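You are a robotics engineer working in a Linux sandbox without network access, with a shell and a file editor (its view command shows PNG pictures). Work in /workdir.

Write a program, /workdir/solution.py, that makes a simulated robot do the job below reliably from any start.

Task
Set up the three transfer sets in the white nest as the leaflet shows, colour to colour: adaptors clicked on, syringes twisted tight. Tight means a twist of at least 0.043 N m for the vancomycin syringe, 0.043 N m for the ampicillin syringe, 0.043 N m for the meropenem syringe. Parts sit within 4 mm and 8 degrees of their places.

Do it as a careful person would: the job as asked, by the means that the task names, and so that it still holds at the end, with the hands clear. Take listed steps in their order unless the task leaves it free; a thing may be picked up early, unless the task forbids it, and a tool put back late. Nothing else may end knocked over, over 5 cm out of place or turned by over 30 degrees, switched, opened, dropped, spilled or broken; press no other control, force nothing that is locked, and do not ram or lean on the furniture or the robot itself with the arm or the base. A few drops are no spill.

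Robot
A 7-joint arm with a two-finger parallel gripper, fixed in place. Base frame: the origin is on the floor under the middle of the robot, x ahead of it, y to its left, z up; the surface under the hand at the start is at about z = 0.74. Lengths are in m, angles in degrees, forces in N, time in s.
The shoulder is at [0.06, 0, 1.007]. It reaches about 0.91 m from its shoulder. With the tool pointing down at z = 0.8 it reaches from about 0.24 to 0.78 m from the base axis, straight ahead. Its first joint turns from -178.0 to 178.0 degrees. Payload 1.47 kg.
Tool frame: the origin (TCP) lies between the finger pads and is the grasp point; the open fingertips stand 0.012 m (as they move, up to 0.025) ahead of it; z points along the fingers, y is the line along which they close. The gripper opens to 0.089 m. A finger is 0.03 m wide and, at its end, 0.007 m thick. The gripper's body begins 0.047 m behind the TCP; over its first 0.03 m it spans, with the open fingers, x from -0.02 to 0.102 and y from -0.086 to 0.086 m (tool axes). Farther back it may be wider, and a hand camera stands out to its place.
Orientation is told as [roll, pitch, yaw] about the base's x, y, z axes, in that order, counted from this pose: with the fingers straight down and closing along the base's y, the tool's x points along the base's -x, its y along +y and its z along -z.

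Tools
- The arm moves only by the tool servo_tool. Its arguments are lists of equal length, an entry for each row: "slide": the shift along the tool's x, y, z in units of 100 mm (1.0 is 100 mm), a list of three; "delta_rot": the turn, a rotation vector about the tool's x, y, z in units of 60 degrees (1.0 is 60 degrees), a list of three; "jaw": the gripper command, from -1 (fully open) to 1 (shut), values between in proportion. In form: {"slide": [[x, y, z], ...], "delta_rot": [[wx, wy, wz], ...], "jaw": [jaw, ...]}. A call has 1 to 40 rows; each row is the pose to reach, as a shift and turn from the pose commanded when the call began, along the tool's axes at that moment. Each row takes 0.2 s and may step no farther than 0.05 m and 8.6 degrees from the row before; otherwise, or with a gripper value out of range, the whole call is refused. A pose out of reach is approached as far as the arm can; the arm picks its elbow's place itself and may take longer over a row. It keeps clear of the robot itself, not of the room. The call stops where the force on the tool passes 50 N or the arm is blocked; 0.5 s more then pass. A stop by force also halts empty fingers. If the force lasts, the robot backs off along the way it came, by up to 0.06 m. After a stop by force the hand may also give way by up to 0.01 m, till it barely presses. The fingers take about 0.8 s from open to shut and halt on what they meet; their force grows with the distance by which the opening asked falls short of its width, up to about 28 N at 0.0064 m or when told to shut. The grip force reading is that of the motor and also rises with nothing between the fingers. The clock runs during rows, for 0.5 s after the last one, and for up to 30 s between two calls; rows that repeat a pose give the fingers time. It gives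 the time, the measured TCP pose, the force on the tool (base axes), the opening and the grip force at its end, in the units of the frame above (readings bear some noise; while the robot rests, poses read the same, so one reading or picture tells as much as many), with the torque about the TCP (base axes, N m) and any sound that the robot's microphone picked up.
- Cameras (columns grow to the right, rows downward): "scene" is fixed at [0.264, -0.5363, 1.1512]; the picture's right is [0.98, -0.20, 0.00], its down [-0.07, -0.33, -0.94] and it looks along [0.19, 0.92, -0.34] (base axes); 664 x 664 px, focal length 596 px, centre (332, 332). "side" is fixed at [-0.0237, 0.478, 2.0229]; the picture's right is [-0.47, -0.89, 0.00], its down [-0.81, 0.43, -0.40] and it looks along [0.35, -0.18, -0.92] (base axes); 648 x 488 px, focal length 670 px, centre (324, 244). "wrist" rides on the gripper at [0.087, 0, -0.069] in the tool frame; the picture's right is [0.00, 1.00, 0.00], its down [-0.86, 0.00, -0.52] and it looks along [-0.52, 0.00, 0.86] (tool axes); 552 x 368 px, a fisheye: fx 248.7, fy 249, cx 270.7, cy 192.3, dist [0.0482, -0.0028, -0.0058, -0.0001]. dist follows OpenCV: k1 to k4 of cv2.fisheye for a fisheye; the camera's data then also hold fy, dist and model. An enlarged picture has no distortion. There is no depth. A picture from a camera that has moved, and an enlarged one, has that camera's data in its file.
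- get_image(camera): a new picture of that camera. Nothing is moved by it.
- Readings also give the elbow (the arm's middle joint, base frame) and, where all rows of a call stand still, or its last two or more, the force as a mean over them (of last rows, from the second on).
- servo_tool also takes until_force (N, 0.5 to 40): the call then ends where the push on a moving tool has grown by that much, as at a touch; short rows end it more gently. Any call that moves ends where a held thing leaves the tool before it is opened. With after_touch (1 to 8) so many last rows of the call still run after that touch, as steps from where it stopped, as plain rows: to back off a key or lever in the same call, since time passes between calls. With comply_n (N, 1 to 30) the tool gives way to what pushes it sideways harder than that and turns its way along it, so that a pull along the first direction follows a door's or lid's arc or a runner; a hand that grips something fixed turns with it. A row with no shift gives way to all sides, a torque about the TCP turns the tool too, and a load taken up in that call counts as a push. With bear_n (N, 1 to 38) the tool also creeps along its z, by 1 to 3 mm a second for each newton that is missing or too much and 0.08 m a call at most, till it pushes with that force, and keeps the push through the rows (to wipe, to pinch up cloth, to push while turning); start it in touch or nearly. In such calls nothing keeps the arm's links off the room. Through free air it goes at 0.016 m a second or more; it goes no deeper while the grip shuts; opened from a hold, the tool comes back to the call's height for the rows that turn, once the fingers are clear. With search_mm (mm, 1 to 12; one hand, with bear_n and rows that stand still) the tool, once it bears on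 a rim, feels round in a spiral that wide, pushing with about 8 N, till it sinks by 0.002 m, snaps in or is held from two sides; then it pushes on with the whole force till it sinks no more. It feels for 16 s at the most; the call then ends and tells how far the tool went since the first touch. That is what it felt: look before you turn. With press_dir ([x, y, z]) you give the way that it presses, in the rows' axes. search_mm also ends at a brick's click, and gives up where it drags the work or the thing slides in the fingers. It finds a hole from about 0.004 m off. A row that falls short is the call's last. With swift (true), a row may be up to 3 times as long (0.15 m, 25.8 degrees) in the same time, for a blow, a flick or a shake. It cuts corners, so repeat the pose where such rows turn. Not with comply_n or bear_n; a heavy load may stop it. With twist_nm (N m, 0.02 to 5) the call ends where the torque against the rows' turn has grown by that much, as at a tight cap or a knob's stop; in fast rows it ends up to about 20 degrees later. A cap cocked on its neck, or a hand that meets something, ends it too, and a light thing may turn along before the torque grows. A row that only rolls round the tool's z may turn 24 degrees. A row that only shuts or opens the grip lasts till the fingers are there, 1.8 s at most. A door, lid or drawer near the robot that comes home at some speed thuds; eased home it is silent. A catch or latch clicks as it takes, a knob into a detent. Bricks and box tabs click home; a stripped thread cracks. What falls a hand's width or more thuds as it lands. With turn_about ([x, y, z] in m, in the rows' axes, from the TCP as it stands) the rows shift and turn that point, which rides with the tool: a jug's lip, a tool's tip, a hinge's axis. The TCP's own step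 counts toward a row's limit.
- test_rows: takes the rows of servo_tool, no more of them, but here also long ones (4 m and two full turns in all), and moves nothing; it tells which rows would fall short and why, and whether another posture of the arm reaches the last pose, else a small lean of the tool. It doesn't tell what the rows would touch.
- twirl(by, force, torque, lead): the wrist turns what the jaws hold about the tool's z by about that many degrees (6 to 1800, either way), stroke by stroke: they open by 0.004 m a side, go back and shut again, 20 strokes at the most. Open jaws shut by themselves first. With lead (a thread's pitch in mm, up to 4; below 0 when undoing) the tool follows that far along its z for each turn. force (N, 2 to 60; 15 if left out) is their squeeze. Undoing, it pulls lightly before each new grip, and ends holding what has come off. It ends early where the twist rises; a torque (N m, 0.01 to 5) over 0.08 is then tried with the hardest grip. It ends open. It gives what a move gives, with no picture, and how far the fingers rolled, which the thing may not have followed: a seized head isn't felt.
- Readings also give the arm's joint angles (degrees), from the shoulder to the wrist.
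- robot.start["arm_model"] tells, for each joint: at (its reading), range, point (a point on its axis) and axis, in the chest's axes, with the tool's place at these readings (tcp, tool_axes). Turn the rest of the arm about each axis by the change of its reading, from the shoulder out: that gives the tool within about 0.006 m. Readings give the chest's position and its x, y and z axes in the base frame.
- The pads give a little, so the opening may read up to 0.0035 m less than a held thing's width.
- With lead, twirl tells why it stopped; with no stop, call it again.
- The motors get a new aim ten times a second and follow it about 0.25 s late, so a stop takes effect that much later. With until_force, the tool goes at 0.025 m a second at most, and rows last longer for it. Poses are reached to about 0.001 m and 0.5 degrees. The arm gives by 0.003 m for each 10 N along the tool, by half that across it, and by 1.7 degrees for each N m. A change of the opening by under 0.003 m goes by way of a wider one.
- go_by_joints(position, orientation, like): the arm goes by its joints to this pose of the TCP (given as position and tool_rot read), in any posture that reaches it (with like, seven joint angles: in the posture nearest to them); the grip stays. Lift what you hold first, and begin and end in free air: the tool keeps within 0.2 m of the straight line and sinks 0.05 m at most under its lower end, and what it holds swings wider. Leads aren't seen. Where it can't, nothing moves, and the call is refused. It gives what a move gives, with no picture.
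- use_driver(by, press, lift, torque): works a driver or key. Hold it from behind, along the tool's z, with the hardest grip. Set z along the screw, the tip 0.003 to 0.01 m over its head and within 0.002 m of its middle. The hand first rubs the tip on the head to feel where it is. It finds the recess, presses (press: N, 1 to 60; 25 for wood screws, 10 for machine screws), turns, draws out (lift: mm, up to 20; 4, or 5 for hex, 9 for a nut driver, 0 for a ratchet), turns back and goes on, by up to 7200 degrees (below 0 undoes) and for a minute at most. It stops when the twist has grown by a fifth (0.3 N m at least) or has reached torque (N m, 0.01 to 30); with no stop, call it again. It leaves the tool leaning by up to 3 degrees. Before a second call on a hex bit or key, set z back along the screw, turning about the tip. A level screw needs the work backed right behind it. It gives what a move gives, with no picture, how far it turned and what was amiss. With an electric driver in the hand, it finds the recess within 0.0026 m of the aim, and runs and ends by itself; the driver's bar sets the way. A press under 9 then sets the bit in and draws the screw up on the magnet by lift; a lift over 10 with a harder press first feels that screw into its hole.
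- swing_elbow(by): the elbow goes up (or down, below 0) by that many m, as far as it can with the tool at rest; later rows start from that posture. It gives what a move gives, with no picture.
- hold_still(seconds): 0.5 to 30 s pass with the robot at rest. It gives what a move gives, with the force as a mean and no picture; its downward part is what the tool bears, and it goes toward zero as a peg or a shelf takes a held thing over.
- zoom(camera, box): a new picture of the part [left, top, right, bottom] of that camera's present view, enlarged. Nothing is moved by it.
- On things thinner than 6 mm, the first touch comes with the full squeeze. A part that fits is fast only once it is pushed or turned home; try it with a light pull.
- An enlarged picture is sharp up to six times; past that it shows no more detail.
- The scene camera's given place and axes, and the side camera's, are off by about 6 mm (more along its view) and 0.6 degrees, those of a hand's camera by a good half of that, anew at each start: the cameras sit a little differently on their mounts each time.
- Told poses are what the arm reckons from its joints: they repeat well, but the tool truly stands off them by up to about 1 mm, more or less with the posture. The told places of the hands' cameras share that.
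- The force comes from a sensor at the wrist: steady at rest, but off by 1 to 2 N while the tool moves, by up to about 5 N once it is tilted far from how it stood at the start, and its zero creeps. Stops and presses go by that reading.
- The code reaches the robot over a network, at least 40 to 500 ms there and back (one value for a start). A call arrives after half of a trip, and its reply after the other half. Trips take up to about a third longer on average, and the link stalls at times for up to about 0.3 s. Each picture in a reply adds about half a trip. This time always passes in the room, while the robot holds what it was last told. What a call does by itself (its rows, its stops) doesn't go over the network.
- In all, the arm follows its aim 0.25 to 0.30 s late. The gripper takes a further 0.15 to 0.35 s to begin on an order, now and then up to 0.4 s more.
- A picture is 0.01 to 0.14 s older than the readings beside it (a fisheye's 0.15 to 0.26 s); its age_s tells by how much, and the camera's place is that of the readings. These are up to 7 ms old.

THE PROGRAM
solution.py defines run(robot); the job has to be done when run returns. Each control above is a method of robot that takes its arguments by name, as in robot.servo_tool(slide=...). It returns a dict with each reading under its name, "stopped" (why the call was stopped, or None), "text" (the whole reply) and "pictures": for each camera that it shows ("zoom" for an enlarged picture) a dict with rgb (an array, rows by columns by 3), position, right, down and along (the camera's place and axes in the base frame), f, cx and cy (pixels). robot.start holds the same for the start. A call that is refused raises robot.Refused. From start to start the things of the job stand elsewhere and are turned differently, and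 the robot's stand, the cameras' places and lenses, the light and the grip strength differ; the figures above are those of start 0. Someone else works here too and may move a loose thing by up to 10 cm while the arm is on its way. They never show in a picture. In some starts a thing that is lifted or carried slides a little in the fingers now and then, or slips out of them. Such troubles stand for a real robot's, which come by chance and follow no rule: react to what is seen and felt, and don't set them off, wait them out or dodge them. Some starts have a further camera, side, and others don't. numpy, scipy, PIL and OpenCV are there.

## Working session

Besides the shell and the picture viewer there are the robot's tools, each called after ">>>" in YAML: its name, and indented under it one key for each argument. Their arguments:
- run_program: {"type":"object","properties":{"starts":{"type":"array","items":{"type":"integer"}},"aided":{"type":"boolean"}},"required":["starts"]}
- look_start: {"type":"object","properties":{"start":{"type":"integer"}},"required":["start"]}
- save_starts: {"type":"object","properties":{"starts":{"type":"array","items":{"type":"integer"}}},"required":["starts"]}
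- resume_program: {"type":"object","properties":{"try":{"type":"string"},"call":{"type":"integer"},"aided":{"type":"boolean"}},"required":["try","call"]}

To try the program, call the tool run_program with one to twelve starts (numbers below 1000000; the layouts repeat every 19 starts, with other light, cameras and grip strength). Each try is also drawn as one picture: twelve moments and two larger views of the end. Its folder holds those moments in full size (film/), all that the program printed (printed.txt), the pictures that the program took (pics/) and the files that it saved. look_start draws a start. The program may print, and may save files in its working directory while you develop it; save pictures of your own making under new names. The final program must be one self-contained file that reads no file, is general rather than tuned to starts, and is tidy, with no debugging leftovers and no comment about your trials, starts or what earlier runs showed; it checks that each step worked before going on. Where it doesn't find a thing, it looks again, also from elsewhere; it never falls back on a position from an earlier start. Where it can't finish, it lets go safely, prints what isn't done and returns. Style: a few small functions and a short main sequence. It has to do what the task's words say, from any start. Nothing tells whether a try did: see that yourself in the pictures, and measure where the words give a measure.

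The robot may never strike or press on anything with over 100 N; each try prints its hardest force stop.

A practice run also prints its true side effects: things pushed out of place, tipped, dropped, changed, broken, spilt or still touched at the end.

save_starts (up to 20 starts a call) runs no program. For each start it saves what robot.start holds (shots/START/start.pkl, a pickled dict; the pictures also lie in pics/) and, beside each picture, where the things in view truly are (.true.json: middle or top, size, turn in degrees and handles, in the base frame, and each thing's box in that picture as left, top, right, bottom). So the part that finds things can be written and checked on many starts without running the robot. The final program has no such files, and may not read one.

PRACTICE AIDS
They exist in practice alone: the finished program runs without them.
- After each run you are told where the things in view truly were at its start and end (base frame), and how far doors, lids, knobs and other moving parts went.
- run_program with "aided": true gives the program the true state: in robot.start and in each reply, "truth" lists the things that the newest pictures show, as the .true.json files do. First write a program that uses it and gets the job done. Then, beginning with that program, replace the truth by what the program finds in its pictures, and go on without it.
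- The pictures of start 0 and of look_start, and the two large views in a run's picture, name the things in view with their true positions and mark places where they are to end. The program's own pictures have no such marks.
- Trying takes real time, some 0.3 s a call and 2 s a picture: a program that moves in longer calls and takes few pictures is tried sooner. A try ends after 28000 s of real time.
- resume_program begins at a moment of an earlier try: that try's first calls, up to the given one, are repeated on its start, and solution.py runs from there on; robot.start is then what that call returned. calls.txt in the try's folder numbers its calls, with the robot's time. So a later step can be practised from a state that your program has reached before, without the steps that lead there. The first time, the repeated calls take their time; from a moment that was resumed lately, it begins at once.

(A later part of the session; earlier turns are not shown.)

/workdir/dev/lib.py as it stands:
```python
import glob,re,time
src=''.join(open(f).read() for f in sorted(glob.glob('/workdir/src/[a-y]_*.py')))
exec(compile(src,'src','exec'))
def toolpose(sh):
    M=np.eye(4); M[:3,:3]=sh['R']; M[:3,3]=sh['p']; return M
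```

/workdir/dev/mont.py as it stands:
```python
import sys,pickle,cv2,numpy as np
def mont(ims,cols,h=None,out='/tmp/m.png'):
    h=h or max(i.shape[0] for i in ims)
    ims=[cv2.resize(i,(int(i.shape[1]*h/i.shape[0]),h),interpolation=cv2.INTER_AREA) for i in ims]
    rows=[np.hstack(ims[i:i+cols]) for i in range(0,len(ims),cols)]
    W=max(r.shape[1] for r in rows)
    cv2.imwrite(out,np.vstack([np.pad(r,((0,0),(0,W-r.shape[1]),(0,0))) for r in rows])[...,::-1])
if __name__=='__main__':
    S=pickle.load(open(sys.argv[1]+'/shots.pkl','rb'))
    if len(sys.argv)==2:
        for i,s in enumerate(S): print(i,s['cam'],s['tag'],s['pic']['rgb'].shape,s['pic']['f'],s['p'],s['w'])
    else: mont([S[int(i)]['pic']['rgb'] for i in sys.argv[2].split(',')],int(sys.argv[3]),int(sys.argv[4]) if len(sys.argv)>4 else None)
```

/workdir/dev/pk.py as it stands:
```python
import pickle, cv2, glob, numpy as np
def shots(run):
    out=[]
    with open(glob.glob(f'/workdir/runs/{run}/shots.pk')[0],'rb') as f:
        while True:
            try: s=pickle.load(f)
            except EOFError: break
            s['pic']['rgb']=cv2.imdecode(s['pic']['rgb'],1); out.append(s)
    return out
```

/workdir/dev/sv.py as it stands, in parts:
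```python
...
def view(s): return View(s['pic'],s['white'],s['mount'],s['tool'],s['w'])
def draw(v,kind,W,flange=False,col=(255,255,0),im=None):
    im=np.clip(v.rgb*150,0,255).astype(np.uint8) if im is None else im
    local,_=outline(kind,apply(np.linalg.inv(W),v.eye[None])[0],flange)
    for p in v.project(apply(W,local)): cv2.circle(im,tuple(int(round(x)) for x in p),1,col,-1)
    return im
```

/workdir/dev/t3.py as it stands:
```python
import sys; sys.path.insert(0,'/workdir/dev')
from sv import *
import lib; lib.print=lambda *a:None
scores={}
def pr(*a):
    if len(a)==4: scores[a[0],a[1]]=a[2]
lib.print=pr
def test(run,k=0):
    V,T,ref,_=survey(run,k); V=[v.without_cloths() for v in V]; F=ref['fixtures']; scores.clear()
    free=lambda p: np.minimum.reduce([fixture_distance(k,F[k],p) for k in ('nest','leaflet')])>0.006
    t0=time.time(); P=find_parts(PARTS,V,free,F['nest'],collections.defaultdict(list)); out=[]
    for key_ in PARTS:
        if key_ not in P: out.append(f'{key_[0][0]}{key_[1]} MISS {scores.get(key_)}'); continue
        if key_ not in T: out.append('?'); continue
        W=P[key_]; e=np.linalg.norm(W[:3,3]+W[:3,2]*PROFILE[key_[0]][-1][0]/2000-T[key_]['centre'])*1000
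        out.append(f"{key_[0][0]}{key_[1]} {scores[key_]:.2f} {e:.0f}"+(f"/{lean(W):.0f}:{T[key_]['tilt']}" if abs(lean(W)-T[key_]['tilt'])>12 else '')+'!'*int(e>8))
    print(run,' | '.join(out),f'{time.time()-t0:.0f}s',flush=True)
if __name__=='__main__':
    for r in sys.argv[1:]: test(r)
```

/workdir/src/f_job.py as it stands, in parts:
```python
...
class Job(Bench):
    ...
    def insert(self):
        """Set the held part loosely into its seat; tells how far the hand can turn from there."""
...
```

>>> run_program:
  starts: [19,20,22,23,24,25,26,27,28,29]
  aided: true

```text
start 19: the program ran to its end; ended at 962 s after 598 calls; force stops 0; side effects: none; picture: runs/019_start19/film.png
truly, at the start (base frame, m): vial nest middle [0.468, 0.022, 0.755], turned -176.0 degrees; open vancomycin vial middle [0.429, 0.159, 0.776], turned -133.0 degrees; open ampicillin vial middle [0.428, 0.531, 0.776], turned -113.0 degrees; open meropenem vial middle [0.551, 0.163, 0.776], turned -167.0 degrees; blue vial adaptor middle [0.333, 0.262, 0.758], turned -158.0 degrees; vancomycin syringe middle [0.625, 0.53, 0.797], turned 11.0 degrees; green vial adaptor middle [0.422, 0.423, 0.764], turned 21.0 degrees; ampicillin syringe middle [0.717, 0.473, 0.797], turned -167.0 degrees; red vial adaptor middle [0.634, 0.315, 0.761], turned 115.0 degrees; meropenem syringe middle [0.464, 0.314, 0.803], turned -169.0 degrees; transfer set board middle [0.52, 0.375, 0.763], turned -90.0 degrees
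truly, at the end (base frame, m): vial nest middle [0.466, 0.02, 0.755], turned -177.0 degrees; open vancomycin vial middle [0.54, 0.018, 0.787], turned -159.0 degrees; open ampicillin vial middle [0.465, 0.014, 0.787], turned 44.0 degrees; open meropenem vial middle [0.39, 0.011, 0.787], turned 59.0 degrees; blue vial adaptor middle [0.54, 0.018, 0.832], turned 156.0 degrees; vancomycin syringe middle [0.625, 0.53, 0.797], turned 11.0 degrees; green vial adaptor middle [0.465, 0.014, 0.832], turned 170.0 degrees; ampicillin syringe middle [0.466, 0.014, 0.9], turned -175.0 degrees; red vial adaptor middle [0.39, 0.011, 0.832], turned -177.0 degrees; meropenem syringe middle [0.391, 0.011, 0.9], turned 5.0 degrees; transfer batch leaflet middle [0.762, 0.141, 0.873], turned -90.0 degrees
598 Not done: blue syringe
598 real 1429 cpu 66

start 20: the program ran to its end; ended at 770 s after 514 calls; force stops 0; side effects: none; picture: runs/019_start20/film.png
truly, at the start (base frame, m): vial nest middle [0.728, 0.012, 0.755], turned -101.0 degrees; open vancomycin vial middle [0.406, 0.124, 0.776], turned -52.0 degrees; open ampicillin vial middle [0.567, 0.092, 0.776], turned 103.0 degrees; open meropenem vial middle [0.355, 0.243, 0.782], turned 65.0 degrees; blue vial adaptor middle [0.461, 0.419, 0.758], turned -135.0 degrees; vancomycin syringe middle [0.447, 0.083, 0.797], turned 20.0 degrees; green vial adaptor middle [0.61, 0.447, 0.758], turned 99.0 degrees; ampicillin syringe middle [0.398, 0.402, 0.797], turned 43.0 degrees; red vial adaptor middle [0.525, -0.02, 0.758], turned -158.0 degrees; meropenem syringe middle [0.513, 0.378, 0.797], turned 19.0 degrees; transfer set board middle [0.491, 0.244, 0.763], turned -45.0 degrees
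truly, at the end (base frame, m): vial nest middle [0.724, 0.012, 0.755], turned -99.0 degrees; open vancomycin vial middle [0.742, 0.085, 0.787], turned 176.0 degrees; open ampicillin vial middle [0.731, 0.011, 0.787], turned 134.0 degrees; open meropenem vial middle [0.717, -0.063, 0.787], turned 71.0 degrees; blue vial adaptor middle [0.54, 0.219, 0.76], turned -134.0 degrees; vancomycin syringe middle [0.447, 0.083, 0.797], turned 20.0 degrees; green vial adaptor middle [0.731, 0.011, 0.832], turned 23.0 degrees; ampicillin syringe middle [0.398, 0.402, 0.797], turned 43.0 degrees; red vial adaptor middle [0.717, -0.063, 0.832], turned -164.0 degrees; meropenem syringe middle [0.513, 0.378, 0.797], turned 19.0 degrees; transfer set board middle [0.491, 0.244, 0.763], turned -45.0 degrees; transfer batch leaflet middle [0.812, 0.264, 0.873], turned -44.0 degrees
514 Not done: blue syringe, green syringe, red syringe
514 real 1115 cpu 62

start 22: the program ran to its end; ended at 675 s after 429 calls; force stops 0; side effects: none; picture: runs/019_start22/film.png
truly, at the start (base frame, m): vial nest middle [0.491, 0.406, 0.755], turned 135.0 degrees; open vancomycin vial middle [0.307, 0.806, 0.776], turned -178.0 degrees; open ampicillin vial middle [0.362, 0.606, 0.78], turned -100.0 degrees; open meropenem vial middle [0.182, 0.754, 0.779], turned 118.0 degrees; blue vial adaptor middle [0.146, 0.418, 0.758], turned -114.0 degrees; vancomycin syringe middle [0.407, 0.56, 0.797], turned 172.0 degrees; green vial adaptor middle [0.08, 0.544, 0.758], turned -145.0 degrees; ampicillin syringe middle [0.235, 0.364, 0.797], turned -92.0 degrees; red vial adaptor middle [0.279, 0.418, 0.758], turned 148.0 degrees; meropenem syringe middle [0.187, 0.511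, 0.803], turned -102.0 degrees; transfer set board middle [0.209, 0.597, 0.763], turned -45.0 degrees
truly, at the end (base frame, m): vial nest middle [0.491, 0.406, 0.755], turned 135.0 degrees; open vancomycin vial middle [0.539, 0.348, 0.787], turned -153.0 degrees; open ampicillin vial middle [0.485, 0.402, 0.787], turned 37.0 degrees; open meropenem vial middle [0.433, 0.455, 0.787], turned 47.0 degrees; blue vial adaptor middle [0.539, 0.348, 0.832], turned 154.0 degrees; vancomycin syringe middle [0.539, 0.349, 0.9], turned 134.0 degrees; green vial adaptor middle [0.486, 0.402, 0.832], turned 127.0 degrees; ampicillin syringe middle [0.486, 0.401, 0.9], turned 134.0 degrees; red vial adaptor middle [0.433, 0.455, 0.832], turned 99.0 degrees; meropenem syringe middle [0.433, 0.455, 0.9], turned 135.0 degrees; transfer batch leaflet middle [0.544, 0.615, 0.873], turned -45.0 degrees
429 All three sets are fitted and tight.
429 real 1032 cpu 38

start 23: the program ran to its end; ended at 1847 s after 1152 calls; force stops 0; side effects: none; picture: runs/019_start23/film.png
truly, at the start (base frame, m): vial nest middle [0.634, 0.047, 0.755], turned 122.0 degrees; open vancomycin vial middle [0.281, 0.257, 0.776], turned 73.0 degrees; open ampicillin vial middle [0.242, 0.39, 0.776], turned 142.0 degrees; open meropenem vial middle [0.381, 0.279, 0.782], turned 148.0 degrees; blue vial adaptor middle [0.484, 0.417, 0.758], turned 154.0 degrees; vancomycin syringe middle [0.423, 0.094, 0.797], turned -43.0 degrees; green vial adaptor middle [0.362, 0.515, 0.758], turned -91.0 degrees; ampicillin syringe middle [0.489, 0.501, 0.797], turned -109.0 degrees; red vial adaptor middle [0.649, 0.203, 0.758], turned -78.0 degrees; meropenem syringe middle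 [0.279, 0.338, 0.797], turned -136.0 degrees
truly, at the end (base frame, m): vial nest middle [0.631, 0.045, 0.755], turned 124.0 degrees; open vancomycin vial middle [0.668, -0.019, 0.787], turned -136.0 degrees; open ampicillin vial middle [0.625, 0.042, 0.787], turned 66.0 degrees; open meropenem vial middle [0.584, 0.105, 0.787], turned 118.0 degrees; blue vial adaptor middle [0.668, -0.019, 0.832], turned -72.0 degrees; vancomycin syringe middle [0.668, -0.019, 0.9], turned 123.0 degrees; green vial adaptor middle [0.626, 0.041, 0.832], turned -8.0 degrees; ampicillin syringe middle [0.629, 0.04, 0.9], turned -57.0 degrees; red vial adaptor middle [0.584, 0.104, 0.832], turned -76.0 degrees; meropenem syringe middle [0.584, 0.104, 0.9], turned 122.0 degrees; transfer set board middle [0.421, 0.315, 0.763], turned -45.0 degrees; transfer batch leaflet middle [0.798, 0.268, 0.873], turned -44.0 degrees
1152 All three sets are fitted and tight.
1152 real 2576 cpu 72

start 24: the program ran to its end; ended at 783 s after 445 calls; force stops 0; side effects: none; picture: runs/019_start24/film.png
truly, at the start (base frame, m): vial nest middle [0.569, 0.077, 0.755], turned -96.0 degrees; open vancomycin vial middle [0.391, 0.144, 0.776], turned 3.0 degrees; open ampicillin vial middle [0.298, 0.421, 0.776], turned -25.0 degrees; open meropenem vial middle [0.231, 0.351, 0.776], turned 30.0 degrees; blue vial adaptor middle [0.383, 0.298, 0.764], turned -47.0 degrees; vancomycin syringe middle [0.646, 0.245, 0.797], turned -71.0 degrees; green vial adaptor middle [0.542, 0.478, 0.758], turned 40.0 degrees; ampicillin syringe middle [0.32, 0.211, 0.797], turned -140.0 degrees; red vial adaptor middle [0.68, 0.175, 0.758], turned -26.0 degrees; meropenem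 syringe middle [0.388, 0.515, 0.797], turned -35.0 degrees; transfer set board middle [0.434, 0.315, 0.763], turned -45.0 degrees
truly, at the end (base frame, m): vial nest middle [0.569, 0.077, 0.755], turned -96.0 degrees; open vancomycin vial middle [0.582, 0.151, 0.787], turned -46.0 degrees; open ampicillin vial middle [0.575, 0.078, 0.787], turned -104.0 degrees; open meropenem vial middle [0.568, 0.003, 0.787], turned -81.0 degrees; blue vial adaptor middle [0.582, 0.151, 0.832], turned -127.0 degrees; vancomycin syringe middle [0.581, 0.151, 0.9], turned 85.0 degrees; green vial adaptor middle [0.575, 0.077, 0.832], turned -172.0 degrees; ampicillin syringe middle [0.575, 0.077, 0.9], turned 85.0 degrees; red vial adaptor middle [0.568, 0.003, 0.832], turned -59.0 degrees; meropenem syringe middle [0.568, 0.002, 0.9], turned 85.0 degrees; transfer set board middle [0.434, 0.315, 0.763], turned -45.0 degrees; transfer batch leaflet middle [0.775, 0.312, 0.873], turned -43.0 degrees
445 All three sets are fitted and tight.
445 real 1146 cpu 49

start 25: the program ran to its end; ended at 826 s after 539 calls; force stops 0; side effects: none; picture: runs/019_start25/film.png
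truly, at the start (base frame, m): vial nest middle [0.433, 0.408, 0.755], turned 59.0 degrees; open vancomycin vial middle [0.21, 0.59, 0.782], turned -102.0 degrees; open ampicillin vial middle [0.307, 0.449, 0.776], turned -138.0 degrees; open meropenem vial middle [0.059, 0.777, 0.776], turned 172.0 degrees; blue vial adaptor middle [0.221, 0.476, 0.758], turned 7.0 degrees; vancomycin syringe middle [0.262, 0.544, 0.797], turned 174.0 degrees; green vial adaptor middle [0.365, 0.578, 0.758], turned 31.0 degrees; ampicillin syringe middle [0.144, 0.532, 0.797], turned 18.0 degrees; red vial adaptor middle [0.151, 0.668, 0.764], turned -35.0 degrees; meropenem syringe middle [0.3, 0.625, 0.803], turned -93.0 degrees
truly, at the end (base frame, m): vial nest middle [0.433, 0.408, 0.755], turned 59.0 degrees; open vancomycin vial middle [0.388, 0.347, 0.787], turned 31.0 degrees; open ampicillin vial middle [0.427, 0.411, 0.787], turned 96.0 degrees; open meropenem vial middle [0.465, 0.475, 0.787], turned 22.0 degrees; blue vial adaptor middle [0.389, 0.347, 0.832], turned -151.0 degrees; vancomycin syringe middle [0.389, 0.347, 0.9], turned 59.0 degrees; green vial adaptor middle [0.427, 0.411, 0.832], turned -28.0 degrees; ampicillin syringe middle [0.428, 0.412, 0.9], turned -121.0 degrees; red vial adaptor middle [0.465, 0.475, 0.832], turned 176.0 degrees; meropenem syringe middle [0.465, 0.475, 0.9], turned 59.0 degrees
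539 All three sets are fitted and tight.
539 real 1304 cpu 43

start 26: the program ran to its end; ended at 574 s after 370 calls; force stops 0; side effects: dock syringe1 is still touched; picture: runs/019_start26/film.png
truly, at the start (base frame, m): vial nest middle [0.603, 0.088, 0.755], turned -71.0 degrees; open vancomycin vial middle [0.715, 0.166, 0.776], turned -47.0 degrees; open ampicillin vial middle [0.668, 0.213, 0.776], turned 133.0 degrees; open meropenem vial middle [0.355, 0.482, 0.776], turned 16.0 degrees; blue vial adaptor middle [0.504, 0.502, 0.758], turned 144.0 degrees; vancomycin syringe middle [0.473, 0.55, 0.797], turned 67.0 degrees; green vial adaptor middle [0.453, 0.171, 0.761], turned -129.0 degrees; ampicillin syringe middle [0.204, 0.353, 0.797], turned 69.0 degrees; red vial adaptor middle [0.329, 0.293, 0.764], turned 13.0 degrees; meropenem syringe middle [0.274, 0.406, 0.797], turned 106.0 degrees
truly, at the end (base frame, m): vial nest middle [0.603, 0.088, 0.755], turned -71.0 degrees; open vancomycin vial middle [0.585, 0.161, 0.787], turned -38.0 degrees; open ampicillin vial middle [0.453, 0.114, 0.924], turned 63.0 degrees; open meropenem vial middle [0.632, 0.019, 0.787], turned -46.0 degrees; blue vial adaptor middle [0.583, 0.161, 0.833], turned -154.0 degrees; vancomycin syringe middle [0.577, 0.164, 0.901], turned -69.0 degrees; green vial adaptor middle [0.453, 0.118, 0.969], turned -175.0 degrees; ampicillin syringe middle [0.46, 0.12, 1.04], turned 17.0 degrees; red vial adaptor middle [0.632, 0.019, 0.832], turned -48.0 degrees; meropenem syringe middle [0.632, 0.019, 0.9], turned -72.0 degrees; transfer set board middle [0.421, 0.315, 0.763], turned -45.0 degrees; transfer batch leaflet middle [0.756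, 0.332, 0.873], turned -45.0 degrees
370 Not done: green adaptor, green syringe
370 real 852 cpu 41

start 27: the program ran to its end; ended at 722 s after 475 calls; force stops 0; side effects: none; picture: runs/019_start27/film.png
truly, at the start (base frame, m): vial nest middle [0.578, 0.062, 0.755], turned -140.0 degrees; open vancomycin vial middle [0.33, 0.183, 0.761], turned -50.0 degrees; open ampicillin vial middle [0.446, 0.426, 0.776], turned 170.0 degrees; open meropenem vial middle [0.356, 0.343, 0.776], turned -164.0 degrees; blue vial adaptor middle [0.552, 0.197, 0.764], turned -138.0 degrees; vancomycin syringe middle [0.486, 0.117, 0.803], turned -57.0 degrees; green vial adaptor middle [0.531, 0.4, 0.758], turned -142.0 degrees; ampicillin syringe middle [0.774, 0.063, 0.797], turned -2.0 degrees; red vial adaptor middle [0.726, -0.03, 0.758], turned 56.0 degrees; meropenem syringe middle [0.417, 0.277, 0.803], turned -24.0 degrees; transfer set board middle [0.491, 0.244, 0.763], turned -45.0 degrees
truly, at the end (base frame, m): vial nest middle [0.578, 0.062, 0.755], turned -140.0 degrees; open vancomycin vial middle [0.637, 0.021, 0.761], turned 90.0 degrees; open ampicillin vial middle [0.583, 0.057, 0.787], turned 144.0 degrees; open meropenem vial middle [0.534, 0.009, 0.798], turned 103.0 degrees; blue vial adaptor middle [0.552, 0.197, 0.764], turned -138.0 degrees; vancomycin syringe middle [0.423, 0.072, 0.751], turned -46.0 degrees; green vial adaptor middle [0.531, 0.4, 0.758], turned -142.0 degrees; ampicillin syringe middle [0.774, 0.063, 0.797], turned -2.0 degrees; red vial adaptor middle [0.726, -0.03, 0.758], turned 56.0 degrees; meropenem syringe middle [0.417, 0.277, 0.803], turned -24.0 degrees; transfer set board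 middle [0.491, 0.244, 0.763], turned -45.0 degrees
475 Not done: blue vial, red vial, blue adaptor, green adaptor, red adaptor, blue syringe, green syringe, red syringe
475 real 969 cpu 77

start 28: the program ran to its end; ended at 762 s after 532 calls; force stops 0; side effects: none; picture: runs/019_start28/film.png
truly, at the start (base frame, m): vial nest middle [0.715, 0.017, 0.755], turned -141.0 degrees; open vancomycin vial middle [0.342, 0.343, 0.776], turned 127.0 degrees; open ampicillin vial middle [0.497, 0.115, 0.782], turned 53.0 degrees; open meropenem vial middle [0.509, 0.29, 0.782], turned -55.0 degrees; blue vial adaptor middle [0.52, 0.523, 0.758], turned -23.0 degrees; vancomycin syringe middle [0.664, 0.219, 0.797], turned 113.0 degrees; green vial adaptor middle [0.277, 0.234, 0.758], turned -112.0 degrees; ampicillin syringe middle [0.55, 0.386, 0.797], turned 116.0 degrees; red vial adaptor middle [0.54, 0.066, 0.758], turned 130.0 degrees; meropenem syringe middle [0.452, 0.187, 0.803], turned -61.0 degrees; transfer set board middle [0.492, 0.244, 0.763], turned -45.0 degrees
truly, at the end (base frame, m): vial nest middle [0.715, 0.017, 0.755], turned -141.0 degrees; open vancomycin vial middle [0.777, 0.059, 0.787], turned 75.0 degrees; open ampicillin vial middle [0.718, 0.013, 0.787], turned -41.0 degrees; open meropenem vial middle [0.659, -0.034, 0.787], turned 26.0 degrees; blue vial adaptor middle [0.777, 0.059, 0.832], turned -70.0 degrees; vancomycin syringe middle [0.664, 0.219, 0.797], turned 113.0 degrees; green vial adaptor middle [0.718, 0.013, 0.832], turned 120.0 degrees; ampicillin syringe middle [0.718, 0.012, 0.9], turned -141.0 degrees; red vial adaptor middle [0.659, -0.034, 0.832], turned -141.0 degrees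; meropenem syringe middle [0.659, -0.034, 0.9], turned 39.0 degrees; transfer set board middle [0.492, 0.244, 0.763], turned -45.0 degrees
532 Not done: blue syringe
532 real 1149 cpu 55

start 29: the program ran to its end; ended at 625 s after 399 calls; force stops 0; side effects: dock syringe1 is still touched; picture: runs/019_start29/film.png
truly, at the start (base frame, m): vial nest middle [0.565, 0.086, 0.755], turned -104.0 degrees; open vancomycin vial middle [0.444, 0.116, 0.776], turned 109.0 degrees; open ampicillin vial middle [0.549, 0.498, 0.78], turned 106.0 degrees; open meropenem vial middle [0.383, 0.367, 0.776], turned -89.0 degrees; blue vial adaptor middle [0.435, 0.366, 0.764], turned 168.0 degrees; vancomycin syringe middle [0.561, 0.436, 0.803], turned -4.0 degrees; green vial adaptor middle [0.408, 0.463, 0.762], turned -9.0 degrees; ampicillin syringe middle [0.406, 0.31, 0.797], turned -66.0 degrees; red vial adaptor middle [0.638, 0.41, 0.758], turned -51.0 degrees; meropenem syringe middle [0.433, 0.517, 0.797], turned 37.0 degrees
truly, at the end (base frame, m): vial nest middle [0.565, 0.086, 0.755], turned -104.0 degrees; open vancomycin vial middle [0.588, 0.158, 0.787], turned 58.0 degrees; open ampicillin vial middle [0.571, 0.085, 0.787], turned 77.0 degrees; open meropenem vial middle [0.553, 0.013, 0.787], turned -151.0 degrees; blue vial adaptor middle [0.588, 0.158, 0.832], turned 80.0 degrees; vancomycin syringe middle [0.588, 0.158, 0.9], turned -103.0 degrees; green vial adaptor middle [0.571, 0.085, 0.832], turned -85.0 degrees; ampicillin syringe middle [0.449, 0.154, 1.05], turned -68.0 degrees; red vial adaptor middle [0.553, 0.012, 0.832], turned -102.0 degrees; meropenem syringe middle [0.553, 0.012, 0.9], turned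 -103.0 degrees; transfer batch leaflet middle [0.763, 0.116, 0.873], turned -89.0 degrees; transfer set board middle [0.52, 0.375, 0.763], turned -90.0 degrees
399 Not done: green syringe
399 real 958 cpu 46
```

```bash
cd /workdir; cat > dev/lg.sh <<'E'
# usage: lg.sh run [from] [to]
awk -v a=${2:-0} -v b=${3:-99999} '{ if (substr($1,1,1)=="[") n=substr($1,2)+0; if (n>=a && n<=b) print }' /workdir/runs/$1/log.txt | grep -vE '\] (nest|board|leaflet|vial|adaptor|syringe) [0-9-]|^   [vas][0-2] err|^ *$' | sed -E 's/ [0-9.]+s p([0-9]+)\] +/ p\1 /; s/np.float64//g; s/([0-9]\.[0-9]{4})[0-9]+/\1/g; s/\.([0-9]{2})[0-9]{2}\b( |$)/.\1&/;  s/ +/ /g; s/\[ /[/g; s/ \]/]/g' | sed -E 's/\.[0-9]{2}(\.[0-9]{4})/\1/' | cut -c2-190
E
for r in runs/019*; do echo $r; grep -E 'Looking' $r/log.txt | cut -c1-150; done
```

```text
runs/019_start19
[61 90.2s p19] Looking again: the red vial is not where it was thought to be.
[413 689.2s p82] Looking again: the blue syringe is not where it was thought to be.
[462 749.8s p98] Looking again: the blue syringe is not where it was thought to be.
[596 955.4s p119] Looking again: the blue syringe can't be reached.
runs/019_start20
[214 346.7s p48] Looking again: the blue adaptor did not go into its place.
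[276 429.5s p65] Looking again: the blue vial slipped out.
[468 714.7s p104] Looking again: the blue syringe is not where it was thought to be.
[513 767.0s p119] Looking again: the blue syringe is not where it was thought to be.
runs/019_start22
runs/019_start23
[195 301.7s p42] Looking again: the fingers did not get hold of the green adaptor.
runs/019_start24
[149 247.8s p34] Looking again: the arm did not arrive (the held thing left the tool; the commanded pose is now the measured one).
runs/019_start25
runs/019_start26
[364 565.2s p64] Looking again: the green syringe did not go into its place.
[366 568.7s p64] Looking again: the arm did not arrive (None).
[367 569.7s p64] Looking again: the arm did not arrive (None).
[368 570.7s p64] Looking again: the arm did not arrive (None).
runs/019_start27
[85 138.6s p24] Looking again: the red vial is not where it was thought to be.
[144 229.5s p43] Looking again: the red vial is not where it was thought to be.
[425 651.0s p99] Looking again: the blue vial slipped out.
[474 717.5s p115] Looking again: the blue vial is not where it was thought to be.
runs/019_start28
[122 174.6s p29] Looking again: there is no clear way for the arm.
[313 435.5s p66] Looking again: the blue syringe is not where it was thought to be.
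[362 492.6s p82] Looking again: the blue syringe is not where it was thought to be.
[530 757.1s p109] Looking again: the blue syringe is not where it was thought to be.
runs/019_start29
[114 166.4s p28] Looking again: the green vial is not where it was thought to be.
[398 621.4s p77] Looking again: there is no free place to put a part down.
[398 621.4s p77] Looking again: there is no free place to put a part down.
[398 621.4s p77] Looking again: there is no free place to put a part down.
```

```bash
cd /workdir; export OMP_NUM_THREADS=1 OPENBLAS_NUM_THREADS=1; python3 dev/t3.py $(ls runs | grep 019); sh dev/lg.sh 019_start19 50 62;  sh dev/lg.sh 019_start19 200 600 | grep -v SURVEY
```

```text
019_start19 v0 0.44 7/13:0 | v1 0.62 3 | v2 0.65 1 | a0 0.65 1 | a1 0.64 1 | a2 0.77 3 | s0 0.70 2 | s1 0.78 2 | s2 0.78 2 6s
019_start20 v0 0.58 6/14:0 | v1 0.78 3 | v2 0.65 0 | a0 0.73 3 | a1 0.83 3 | a2 0.80 3 | s0 0.78 2 | s1 0.83 2 | s2 0.78 2 5s
019_start22 v0 0.30 4 | v1 0.61 3 | v2 0.63 3 | a0 0.60 1 | a1 0.71 2 | a2 0.80 2 | s0 0.74 2 | s1 0.75 1 | s2 0.78 2 6s
019_start23 v0 0.43 3 | v1 0.43 5 | v2 0.62 1 | a0 0.65 2 | a1 0.81 2 | a2 0.85 2 | s0 0.70 1 | s1 0.78 2 | s2 0.81 3 6s
019_start24 v0 0.47 3 | v1 0.80 2 | v2 0.76 1 | a0 0.79 1 | a1 0.86 1 | a2 0.86 3 | s0 0.75 2 | s1 0.70 1 | s2 0.81 1 7s
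019_start25 v0 0.55 5 | v1 0.64 3 | v2 0.49 5 | a0 0.66 1 | a1 0.83 2 | a2 0.55 4/15:0 | s0 0.78 2 | s1 0.83 3 | s2 0.64 3 7s
019_start26 v0 0.49 3 | v1 0.72 2 | v2 0.74 3 | a0 0.80 2 | a1 0.80 2 | a2 0.78 1 | s0 0.74 3 | s1 0.79 3 | s2 0.81 3 6s
019_start27 v0 0.44 2 | v1 0.63 1 | v2 0.57 2 | a0 0.84 2 | a1 0.86 2 | a2 0.82 3 | s0 0.54 107/69:0! | s1 0.77 1 | s2 0.72 2 5s
019_start28 v0 0.60 4 | v1 0.62 3 | v2 0.71 2 | a0 0.64 2 | a1 0.63 2 | a2 0.60 4 | s0 0.73 2 | s1 0.78 2 | s2 0.64 2 5s
019_start29 v0 0.66 3 | v1 0.28 417/82:13! | v2 0.51 2 | a0 0.71 1 | a1 0.79 2 | a2 0.78 3 | s0 0.63 2 | s1 0.50 242! | s2 0.78 1 6s
50 p16 nest share 0.9676
50 p16 SURVEY mount [0.0014 -0.0012 0.0075 -0.0047 -0.0011 0.0033] nest [0.4682 0.0217] -175.71 [0.468, 0.022, 0.755] -176.0 
57 p18 borne vial 2 0.7 0.79
57 p18 INSPECT v2 err [0.7 0.1 1.1] lean 0.5/0
57 p18 grasp ('vial', 2) 0.0111 ((0.0), 0.042)
61 p19 borne vial 2 0.0 0.0
61 p19 Looking again: the red vial is not where it was thought to be.
201 p53 confirm ('vial', 0) [-0.2 0.8 -1.2] 0.0657
201 p53 borne vial 0 0.18 0.33
201 p53 CONFIRM v0 err [3.4 4.2 -0.7] lean 0.1/0
208 p55 borne vial 0 0.71 0.84
208 p55 INSPECT v0 err [0.3 -0.6 0.7] lean 0.6/0
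216 p57 borne adaptor 1 0.66 0.9
216 p57 INSPECT a1 err [0.3 0.2 -0.1] lean 0.4/0
216 p57 grasp ('adaptor', 1) 0.0079 ((0.0), 0.015)
220 p58 borne adaptor 1 0.84 0.83
224 p58 TAKEN a1 err [0.6 -0.1 -1.3] lean 0.5/0 w 0.0147 held [0.0001 0. 0.0426] 179.9
229 p59 in hand 0.7727 [-0.0001 -0.0007 0.0001] 0.0147
229 p59 HOLD a1 err [0.3 -0.2 -1.] lean 0.5/1 q [2.4 -6.3 -0.2 136.2 0.1 50. 2.1]
234 p59 touch gap 0.0015
235 p59 * servo_tool None snap [-6.2, -1.0, 24.1] 
235 p59 click snap -0.0015 [-0.0004 -0.0005 -0.0091]
238 p59 unloaded [-0.004 -0.0004 -0.0087] [1.1 0. 0.1]
243 p60 confirm ('adaptor', 1) [-0.8 -1. 1.3] 2.0989
243 p60 borne adaptor 1 0.61 0.85
243 p60 CONFIRM a1 err [0.9 0.4 1.8] lean 2.1/1
250 p62 borne adaptor 0 0.77 0.88
250 p62 INSPECT a0 err [0.3 0.3 -0.] lean 0.4/0
250 p62 grasp ('adaptor', 0) 0.0059 ((0.0), 0.015)
254 p63 borne adaptor 0 0.73 0.84
258 p63 TAKEN a0 err [0.2 0.2 -0.6] lean 0.7/0 w 0.0147 held [-0.0002 0. 0.0422] 179.8
262 p64 in hand 0.8203 [-0.0001 -0.0007 -0.0003] 0.0147
262 p64 HOLD a0 err [-0.1 -0.6 -0.6] lean 0.6/1 q [2. 6.4 0.2 121.5 0.1 51.8 2.1]
267 p64 touch gap -0.0002
268 p64 * servo_tool None snap [-2.3, -0.6, 21.7] 
268 p64 click snap -0.0016 [0.0014 0. -0.0074]
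272 p64 unloaded [-0.0015 -0.0001 -0.0066] [1. -0.1 1.9]
277 p65 confirm ('adaptor', 0) [0.2 -0.1 -0.6] 1.8125
277 p65 borne adaptor 0 0.46 0.88
277 p65 CONFIRM a0 err [0.8 -0.4 -0.1] lean 1.8/1
284 p67 borne adaptor 2 0.87 0.91
284 p67 INSPECT a2 err [0.3 -0.1 0.] lean 13.1/14
284 p67 grasp ('adaptor', 2) 0.7162 ((10.0000), 0.015)
288 p68 borne adaptor 2 0.91 0.88
292 p68 TAKEN a2 err [0.1 0. -0.3] lean 13.0/14 w 0.0147 held [0.0045 0. 0.0455] 170.0
296 p69 in hand 0.7133 [0.0007 -0.0003 -0.0008] 0.0147
296 p69 HOLD a2 err [-0.1 -0.7 -1.3] lean 0.5/1 q [1.9 -12.8 -0.3 140.6 0.2 62.3 1.4]
301 p69 touch gap -0.0008
302 p69 * servo_tool None snap [-3.4, -0.5, 23.0] 
302 p69 click snap -0.0009 [0.0026 0.0001 -0.0061]
305 p69 unloaded [-0.0021 -0.0002 -0.0053] [0.7 -0.2 0.5]
310 p70 confirm ('adaptor', 2) [-0.9 0.4 2.2] 9.0610
310 p70 borne adaptor 2 0.81 0.86
310 p70 CONFIRM a2 err [1.5 0.6 1.4] lean 9.1/8
317 p72 borne syringe 2 0.73 0.77
317 p72 INSPECT s2 err [0.2 0.2 -0.6] lean 0.3/0 yaw 0
317 p72 grasp ('syringe', 2) -0.8899 ((0.0), 0.021)
321 p73 borne syringe 2 0.24 0.59
325 p73 TAKEN s2 err [0.5 -0.5 -1.5] lean 0.2/0 yaw 1 w 0.0208 held [0.0004 0. 0.0972] 179.8
328 p74 in hand 0.7018 [-0.0008 -0.0001 -0.0015] 0.0208
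328 p74 HOLD s2 err [0.2 -0.9 -2.4] lean 0.1/0 yaw 0 q [2.1 -26.3 -0.2 140.2 -0.3 66.1 -28.1]
332 p75 in hand 0.7795 [-0.0002 0.0002 0.] 0.0208
332 p75 HOLD s2 err [-0.1 -0.6 -3.] lean 0.2/0 yaw 0 q [2.2 -24.5 -0.2 143.9 -0.3 60.6 -28.]
332 p75 touch gap 0.0029
334 p75 search gap -0.0023
335 p75 stroke 28 6 twist 0.001 0.0 [-0.2 1.1 6.1] None [0.3928 0.0071 0.8436]
340 p76 confirm ('syringe', 2) [-1. -0.2 5.6] 0.8342
340 p76 borne syringe 2 0.51 0.48
340 p76 CONFIRM s2 err [3.6 0.3 2.6] lean 0.8/1 yaw 1
347 p78 borne syringe 2 0.81 0.68
347 p78 INSPECT s2 err [-0.1 -0.3 -1.1] lean 1.1/1 yaw -0
353 p78 stroke 154 15 twist 0.016 0.02 [-3.8 -1.1 12.8] None [0.3929 0.0095 0.8418]
362 p78 stroke 26 15 twist 0.001 0.0 [-1.7 -0.6 14.7] None [0.3949 0.01 0.8427]
371 p78 stroke 154 15 twist 0.014 0.01 [-4.6 -1.2 14.] None [0.3928 0.0097 0.8417]
379 p78 stroke 26 15 twist 0.01 0.01 [-2.7 -0.3 15.8] None [0.3945 0.0103 0.8425]
388 p78 stroke 154 15 twist 0.084 0.08 [-4.7 -0.7 13.8] None [0.3927 0.0096 0.8425]
396 p78 stroke 26 15 twist 0.08 0.08 [-2.3 0.1 15.4] None [0.395 0.0102 0.8425]
402 p79 confirm ('syringe', 2) [-1. -0.2 3.6] 1.0213
402 p79 borne syringe 2 0.4 0.39
402 p79 CONFIRM s2 err [4.4 0.3 3.6] lean 1.0/1 yaw 0
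409 p81 borne syringe 0 0.76 0.69
409 p81 INSPECT s0 err [1.4 0.2 -1.1] lean 0.3/0 yaw 0
409 p81 grasp ('syringe', 0) -0.3190 ((19.9999), 0.021)
413 p82 borne syringe 0 0.07 0.31
413 p82 Looking again: the blue syringe is not where it was thought to be.
458 p97 borne syringe 0 0.73 0.71
458 p97 INSPECT s0 err [1.2 0.1 -0.9] lean 0.3/0 yaw 0
458 p97 grasp ('syringe', 0) -0.3189 ((19.9999), 0.021)
462 p98 borne syringe 0 0.06 0.28
462 p98 Looking again: the blue syringe is not where it was thought to be.
507 p113 borne syringe 1 0.78 0.72
507 p113 INSPECT s1 err [1.2 0. -0.4] lean 0.3/0 yaw -0
507 p113 grasp ('syringe', 1) 0.3470 ((30.0), 0.021)
511 p114 borne syringe 1 0.78 0.64
515 p114 TAKEN s1 err [0.6 -0.2 -0.1] lean 0.4/0 yaw -0 w 0.0208 held [0.0446 0. 0.0854] 149.9
520 p115 in hand 0.7238 [-0.0001 -0. -0.001] 0.0208
520 p115 HOLD s1 err [-0.2 -0.2 -1.3] lean 0.1/0 yaw 0 q [19.3 -0.5 -2.5 117.4 -25.7 81. -50.2]
525 p115 touch gap -0.0009
526 p115 stroke 71 6 twist 0.04 0.04 [-2.9 -0.7 7.1] None [0.4673 0.0139 0.8442]
531 p116 confirm ('syringe', 1) [0.2 0.2 3.4] 0.2809
531 p116 borne syringe 1 0.82 0.81
531 p116 CONFIRM s1 err [3.1 0.5 0.4] lean 0.3/0 yaw 0
536 p116 stroke 154 15 twist 0.003 0.0 [-5. -0.9 14.9] None [0.4672 0.0131 0.8415]
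544 p116 stroke 25 15 twist 0.011 0.01 [-2.6 -1.7 16.3] None [0.47 0.0148 0.8424]
553 p116 stroke 154 15 twist 0.007 0.01 [-4.8 -1.4 14.9] None [0.4683 0.0139 0.8418]
561 p116 stroke 26 15 twist 0.011 0.01 [-2.3 -1.6 13.9] None [0.4701 0.0151 0.8427]
571 p116 stroke 154 15 twist 0.129 0.13 [-4.7 -1. 14.5] None [0.4678 0.0139 0.8423]
580 p116 stroke 26 15 twist 0.112 0.11 [-2.9 -2.3 15.7] None [0.4701 0.0146 0.8426]
587 p117 confirm ('syringe', 1) [-0.5 -0. 0.1] 0.1705
587 p117 borne syringe 1 0.29 0.58
587 p117 CONFIRM s1 err [2.1 0.2 0.1] lean 0.2/1 yaw -0
596 p119 borne syringe 0 0.26 0.35
596 p119 INSPECT s0 err [-83.2 -507.2 8.6] lean 4.8/0 yaw -14
596 p119 grasp ('syringe', 0) inf None
596 p119 Looking again: the blue syringe can't be reached.
598 p119 Not done: blue syringe
598 p119 real 1429 cpu 66
```

```bash
cd /workdir; F='SURVEY|borne|nest share'; sh dev/lg.sh 019_start19 180 201| grep -vE "$F"; echo ==20; sh dev/lg.sh 019_start20 185 430 | grep -vE "SURVEY|nest share"
```

```text
185 p50 TAKEN v0 err [-0.1 -0.5 0.2] lean 0.5/0 w 0.0419 held [-0.0004 0. 0.0555] 179.7
189 p51 in hand 0.7639 [-0.0002 0.0003 -0.0003] 0.0419
189 p51 HOLD v0 err [-0.2 0.2 -0.1] lean 0.2/1 q [2.6 11.2 0. 122.3 0. 47. 2.5]
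194 p52 in hand 0.7650 [-0.0003 0. -0.0002] 0.0419
194 p52 HOLD v0 err [-0.6 -0.5 0.4] lean 0.5/1 q [2.6 14.9 0. 123.3 0. 42.4 2.5]
194 p52 touch gap 0.0179
197 p52 search gap -0.0002
201 p53 confirm ('vial', 0) [-0.2 0.8 -1.2] 0.0657
201 p53 CONFIRM v0 err [3.4 4.2 -0.7] lean 0.1/0
==20
190 p44 borne adaptor 0 0.71 0.78
190 p44 INSPECT a0 err [2.3 -1.5 -0.9] lean 0.8/0
190 p44 grasp ('adaptor', 0) 0.4221 ((0.0), 0.015)
194 p45 borne adaptor 0 0.5 0.89
198 p45 TAKEN a0 err [2.3 -1. -1.2] lean 1.0/0 w 0.0148 held [-0.0004 0. 0.0447] 179.9
202 p46 in hand 0.4697 [0.0007 -0.0013 -0.0109] 0.0148
202 p46 HOLD a0 err [2. -1.9 -12.2] lean 0.4/1 q [7.5 52.7 -0.8 49.6 0.8 77.7 7.]
206 p46 touch gap -0.0076
209 p47 in hand 0.5154 [-0.0007 0.0004 -0.0165] 0.0148
209 p47 HOLD a0 err [1.3 -0.8 -29.1] lean 0.7/1 q [7.5 52.7 -0.8 49.7 0.8 77.6 7.]
211 p47 touch gap -0.0066
214 p48 in hand 0.3951 [-0.0002 -0. -0.0028] 0.0148
214 p48 HOLD a0 err [1. -2. -31.2] lean 0.3/1 q [7.7 52.3 -1. 47.6 0.3 79.9 6.7]
214 p48 Looking again: the blue adaptor did not go into its place.
218 p49 in hand 0.2664 [0. 0.0003 0.0012] 0.0148
218 p49 HOLD a0 err [1.9 -1.3 -31.4] lean 0.1/1 q [8.6 23.7 2. 101.4 -1.5 54.5 -3.7]
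267 p64 borne vial 0 0.64 0.81
267 p64 INSPECT v0 err [1.7 -1.4 -0.2] lean 0.6/0
267 p64 grasp ('vial', 0) 0.1645 ((0.0), 0.042)
271 p65 borne vial 0 0.49 0.83
275 p65 * servo_tool stopped in row 4: the held thing left the tool; the commanded pose is now the measured one None [0.2, 0.3, 0.3] 
275 p65 TAKEN v0 err [1.4 -0.7 50.4] lean 1.3/0 w 0.0 held [-0.0003 0. 0.0558] 180.0
276 p65 Looking again: the blue vial slipped out.
320 p80 borne vial 0 0.69 0.81
320 p80 INSPECT v0 err [2.2 -1.3 -0.] lean 0.3/0
320 p80 grasp ('vial', 0) 0.1472 ((0.0), 0.042)
324 p81 borne vial 0 0.63 0.82
328 p81 TAKEN v0 err [0.8 0.4 -0.4] lean 0.9/0 w 0.042 held [0.0001 0. 0.0565] 179.9
331 p82 in hand 0.8159 [0. 0.0002 0.0002] 0.042
331 p82 HOLD v0 err [0.3 -0. 0.5] lean 0.1/1 q [6.7 54.2 0.5 53.8 -0.7 72. -37.9]
338 p83 in hand 0.7901 [0.0001 -0.0001 -0.0002] 0.042
338 p83 HOLD v0 err [0.1 -0.3 -0.4] lean 0.2/1 q [6.6 55.8 0.6 55.8 -0.8 68.4 -37.8]
338 p83 touch gap 0.0200
339 p83 * servo_tool stopped in row 3: it sank and bears again, or is held from two sides; the commanded pose is now the measured o None [-0.1, -0.3, 0.6] 
339 p83 search gap 9.3221e-05
343 p84 confirm ('vial', 0) [-0.4 0.3 0.5] 0.5836
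343 p84 borne vial 0 0.21 0.33
343 p84 CONFIRM v0 err [6.8 -2. 1.] lean 0.6/0
350 p86 borne adaptor 0 0.81 0.68
350 p86 INSPECT a0 err [1.6 -1. -0.8] lean 1.9/0
350 p86 grasp ('adaptor', 0) 0.0273 ((0.0), 0.015)
354 p87 borne adaptor 0 0.62 0.89
358 p87 TAKEN a0 err [0.7 -0.5 -1.] lean 0.8/0 w 0.0148 held [0.0003 0. 0.0439] 179.8
362 p88 in hand 0.7868 [-0.0006 0.0002 -0.0014] 0.0148
362 p88 HOLD a0 err [-0.2 -0.5 -2.6] lean 0.6/1 q [8.1 53.1 -2.4 49.2 2. 77.7 6.]
367 p88 touch gap 0.0019
368 p88 click None 0.0065 [0.0012 -0.0001 -0.0014]
372 p88 unloaded [-0.0015 -0.0005 -0.0009] [0.3 0.8 2.3]
377 p89 confirm ('adaptor', 0) [-0. -0. 1.] 2.2374
377 p89 borne adaptor 0 -0.27 0.35
377 p89 CONFIRM a0 err [209.1 -134.4 73.5] lean 2.2/96
384 p91 borne adaptor 0 0.49 0.26
384 p91 INSPECT a0 err [208.3 -135. 71.1] lean 6.1/96
393 p93 borne adaptor 1 0.82 0.68
393 p93 INSPECT a1 err [2.2 -0.3 -0.7] lean 2.0/0
393 p93 grasp ('adaptor', 1) 0.7565 ((10.0000), 0.015)
398 p94 borne adaptor 1 0.87 0.92
402 p94 TAKEN a1 err [2. -1.2 -1.1] lean 2.1/2 w 0.0148 held [0.0043 0. 0.0451] 169.9
406 p95 in hand 0.7683 [0.0004 0.0001 -0.0013] 0.0148
406 p95 HOLD a1 err [-0.4 -1.8 -1.9] lean 0.3/1 q [4.3 50.6 0.4 52.8 -9.9 80.3 -68.6]
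410 p95 touch gap -0.0016
411 p95 * servo_tool None snap [-4.6, -1.3, 22.5] 
411 p95 click snap -0.0030 [-0.0006 -0.0006 -0.0074]
416 p95 unloaded [-0.0032 0. -0.0072] [1.1 0.3 0.3]
421 p96 confirm ('adaptor', 1) [-0.9 -0.3 0.] 4.0514
421 p96 borne adaptor 1 0.81 0.92
421 p96 CONFIRM a1 err [0.1 0.3 0.5] lean 4.1/2
429 p98 borne adaptor 2 0.86 0.71
429 p98 INSPECT a2 err [1.2 -0.6 -1.4] lean 1.2/0
429 p98 grasp ('adaptor', 2) 0.0193 ((0.0), 0.015)
```

```bash
cd /workdir; F='SURVEY|borne|nest share'; echo ==26; sh dev/lg.sh 019_start26 160 370 | grep -E "a1|adaptor', 1|click|s1|syringe', 1|\*|Looking|gap|in hand" | tail -42; echo ==29; sh dev/lg.sh 019_start29 380 400 | grep -vE "$F"
```

```text
==26
169 p38 INSPECT a1 err [-0. -0.7 -0.3] lean 12.4/13
169 p38 grasp ('adaptor', 1) 0.0685 ((0.0), 0.015)
177 p39 TAKEN a1 err [-0.4 -0.5 -1.3] lean 12.6/14 w 0.0151 held [-0.0001 0. 0.0429] 180.0
181 p40 in hand 0.7559 [-0.0007 -0.0001 -0.0007] 0.0151
181 p40 HOLD a1 err [-0.3 -1.1 -1.5] lean 0.7/2 q [9. 20.2 0.2 102.5 0.3 57.2 -5.9]
186 p40 touch gap -0.0014
187 p40 * servo_tool None snap [-5.3, -0.6, 23.6] 
187 p40 click snap -0.0024 [0.0001 -0.0001 -0.007]
196 p41 confirm ('adaptor', 1) [-0.3 -0.1 1.1] 2.4502
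196 p41 CONFIRM a1 err [1.8 -0.8 1.6] lean 2.5/1
218 p45 in hand 0.5538 [0.0001 0.0005 0.0009] 0.0148
220 p45 touch gap 0.0002
221 p45 * servo_tool None snap [-4.0, -0.5, 23.8] 
221 p45 click snap -0.0006 [0.0006 0.0004 -0.0069]
251 p50 in hand 0.8003 [-0.0004 -0.0001 -0.0006] 0.0207
256 p50 touch gap -0.0018
304 p56 in hand 0.7879 [-0.0007 -0.0008 -0.001] 0.0207
306 p56 touch gap -0.0018
341 p60 INSPECT s1 err [1.1 -0.4 -1.2] lean 0.1/0 yaw -0
341 p60 grasp ('syringe', 1) -0.8932 ((0.0), 0.021)
349 p61 TAKEN s1 err [0.6 -0. -1.5] lean 0.1/0 yaw -0 w 0.0207 held [0.0005 0. 0.097] 179.9
353 p62 in hand 0.6277 [0.0002 -0.0001 0.0001] 0.0207
353 p62 HOLD s1 err [-0. -1.5 -6.2] lean 0.1/0 yaw -0 q [9. 16.6 0.3 94. -0.1 69.6 -50.6]
356 p62 touch gap -0.0061
359 p63 in hand 0.6455 [-0.0001 -0.0001 -0.0001] 0.0207
359 p63 HOLD s1 err [-0.2 -0.8 -7.2] lean 0.2/0 yaw -0 q [8.8 17. 0.5 95.2 -0.2 68.2 -50.5]
361 p63 touch gap -0.0059
364 p64 in hand 0.6664 [0.0001 0.0001 -0.0004] 0.0207
364 p64 HOLD s1 err [0.5 -0.7 -6.9] lean 0.2/0 yaw -0 q [8.5 17.1 0.7 95.2 -0.1 68. -50.6]
364 p64 Looking again: the green syringe did not go into its place.
366 p64 Looking again: the arm did not arrive (None).
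367 p64 Looking again: the arm did not arrive (None).
368 p64 Looking again: the arm did not arrive (None).
==29
381 p74 confirm ('syringe', 2) [-0.7 -0.2 1.5] 1.0169
381 p74 CONFIRM s2 err [0.1 -1. 1.5] lean 1.0/1 yaw 1
390 p76 INSPECT s1 err [0.2 -0.5 1.5] lean 96.1/90 yaw 2
390 p76 grasp ('syringe', 1) inf ((70.0), 0.021)
398 p77 TAKEN s1 err [-0.7 0.9 -0.7] lean 92.8/90 yaw -0 w 0.0208 held [0.052 0. 0.0405] 109.7
398 p77 Looking again: there is no free place to put a part down.
398 p77 Looking again: there is no free place to put a part down.
398 p77 Looking again: there is no free place to put a part down.
399 p77 Not done: green syringe
399 p77 real 958 cpu 46
```

```bash
cd /workdir; grep -E 'SURVEY|nest share' runs/019_start20/log.txt | cut -c1-200; sed -n '364,370p' runs/019_start26/calls.txt | cut -c1-330; python3 - <<'E'
import sys; sys.path.insert(0,'dev')
from sv import *
ims=[]
for run,ns in (('019_start20',[202,362]),('019_start26',[353,218]),('019_start19',[413,340,201]),('019_start20',[377])):
  S={s['n']:s for s in shots(run)}
  for n in ns:
    s=S[n]; k,W=s['cur']; ims.append(draw(view(s),k[0],W,k[0]=='syringe'))
mont(ims,4,420)
E
```

```text
[51 65.6s p16]    nest share 0.96832216
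[51 65.6s p16]   SURVEY mount [ 0.0003 -0.0008 -0.0026  0.0059 -0.0098  0.0029] nest [0.7293 0.0109] -101.0 [0.728, 0.012, 0.755] -101.0 
[260 395.5s p62]   SURVEY mount [ 0.0003 -0.0008 -0.0026  0.0059 -0.0098  0.0029] nest [0.7293 0.0109] -101.0 [0.724, 0.012, 0.755] -99.0 
[313 466.0s p78]   SURVEY mount [ 0.0003 -0.0008 -0.0026  0.0059 -0.0098  0.0029] nest [0.7293 0.0109] -101.0 [0.724, 0.012, 0.755] -99.0 
[506 751.7s p117]   SURVEY mount [ 0.0003 -0.0008 -0.0026  0.0059 -0.0098  0.0029] nest [0.7293 0.0109] -101.0 [0.724, 0.012, 0.755] -99.0 
364 565.3 s zoom
365 566.8 s go_by_joints
366 568.7 s go_by_joints
367 569.7 s go_by_joints
368 570.7 s go_by_joints
369 571.8 s go_by_joints
370 573.7 s go_by_joints
```

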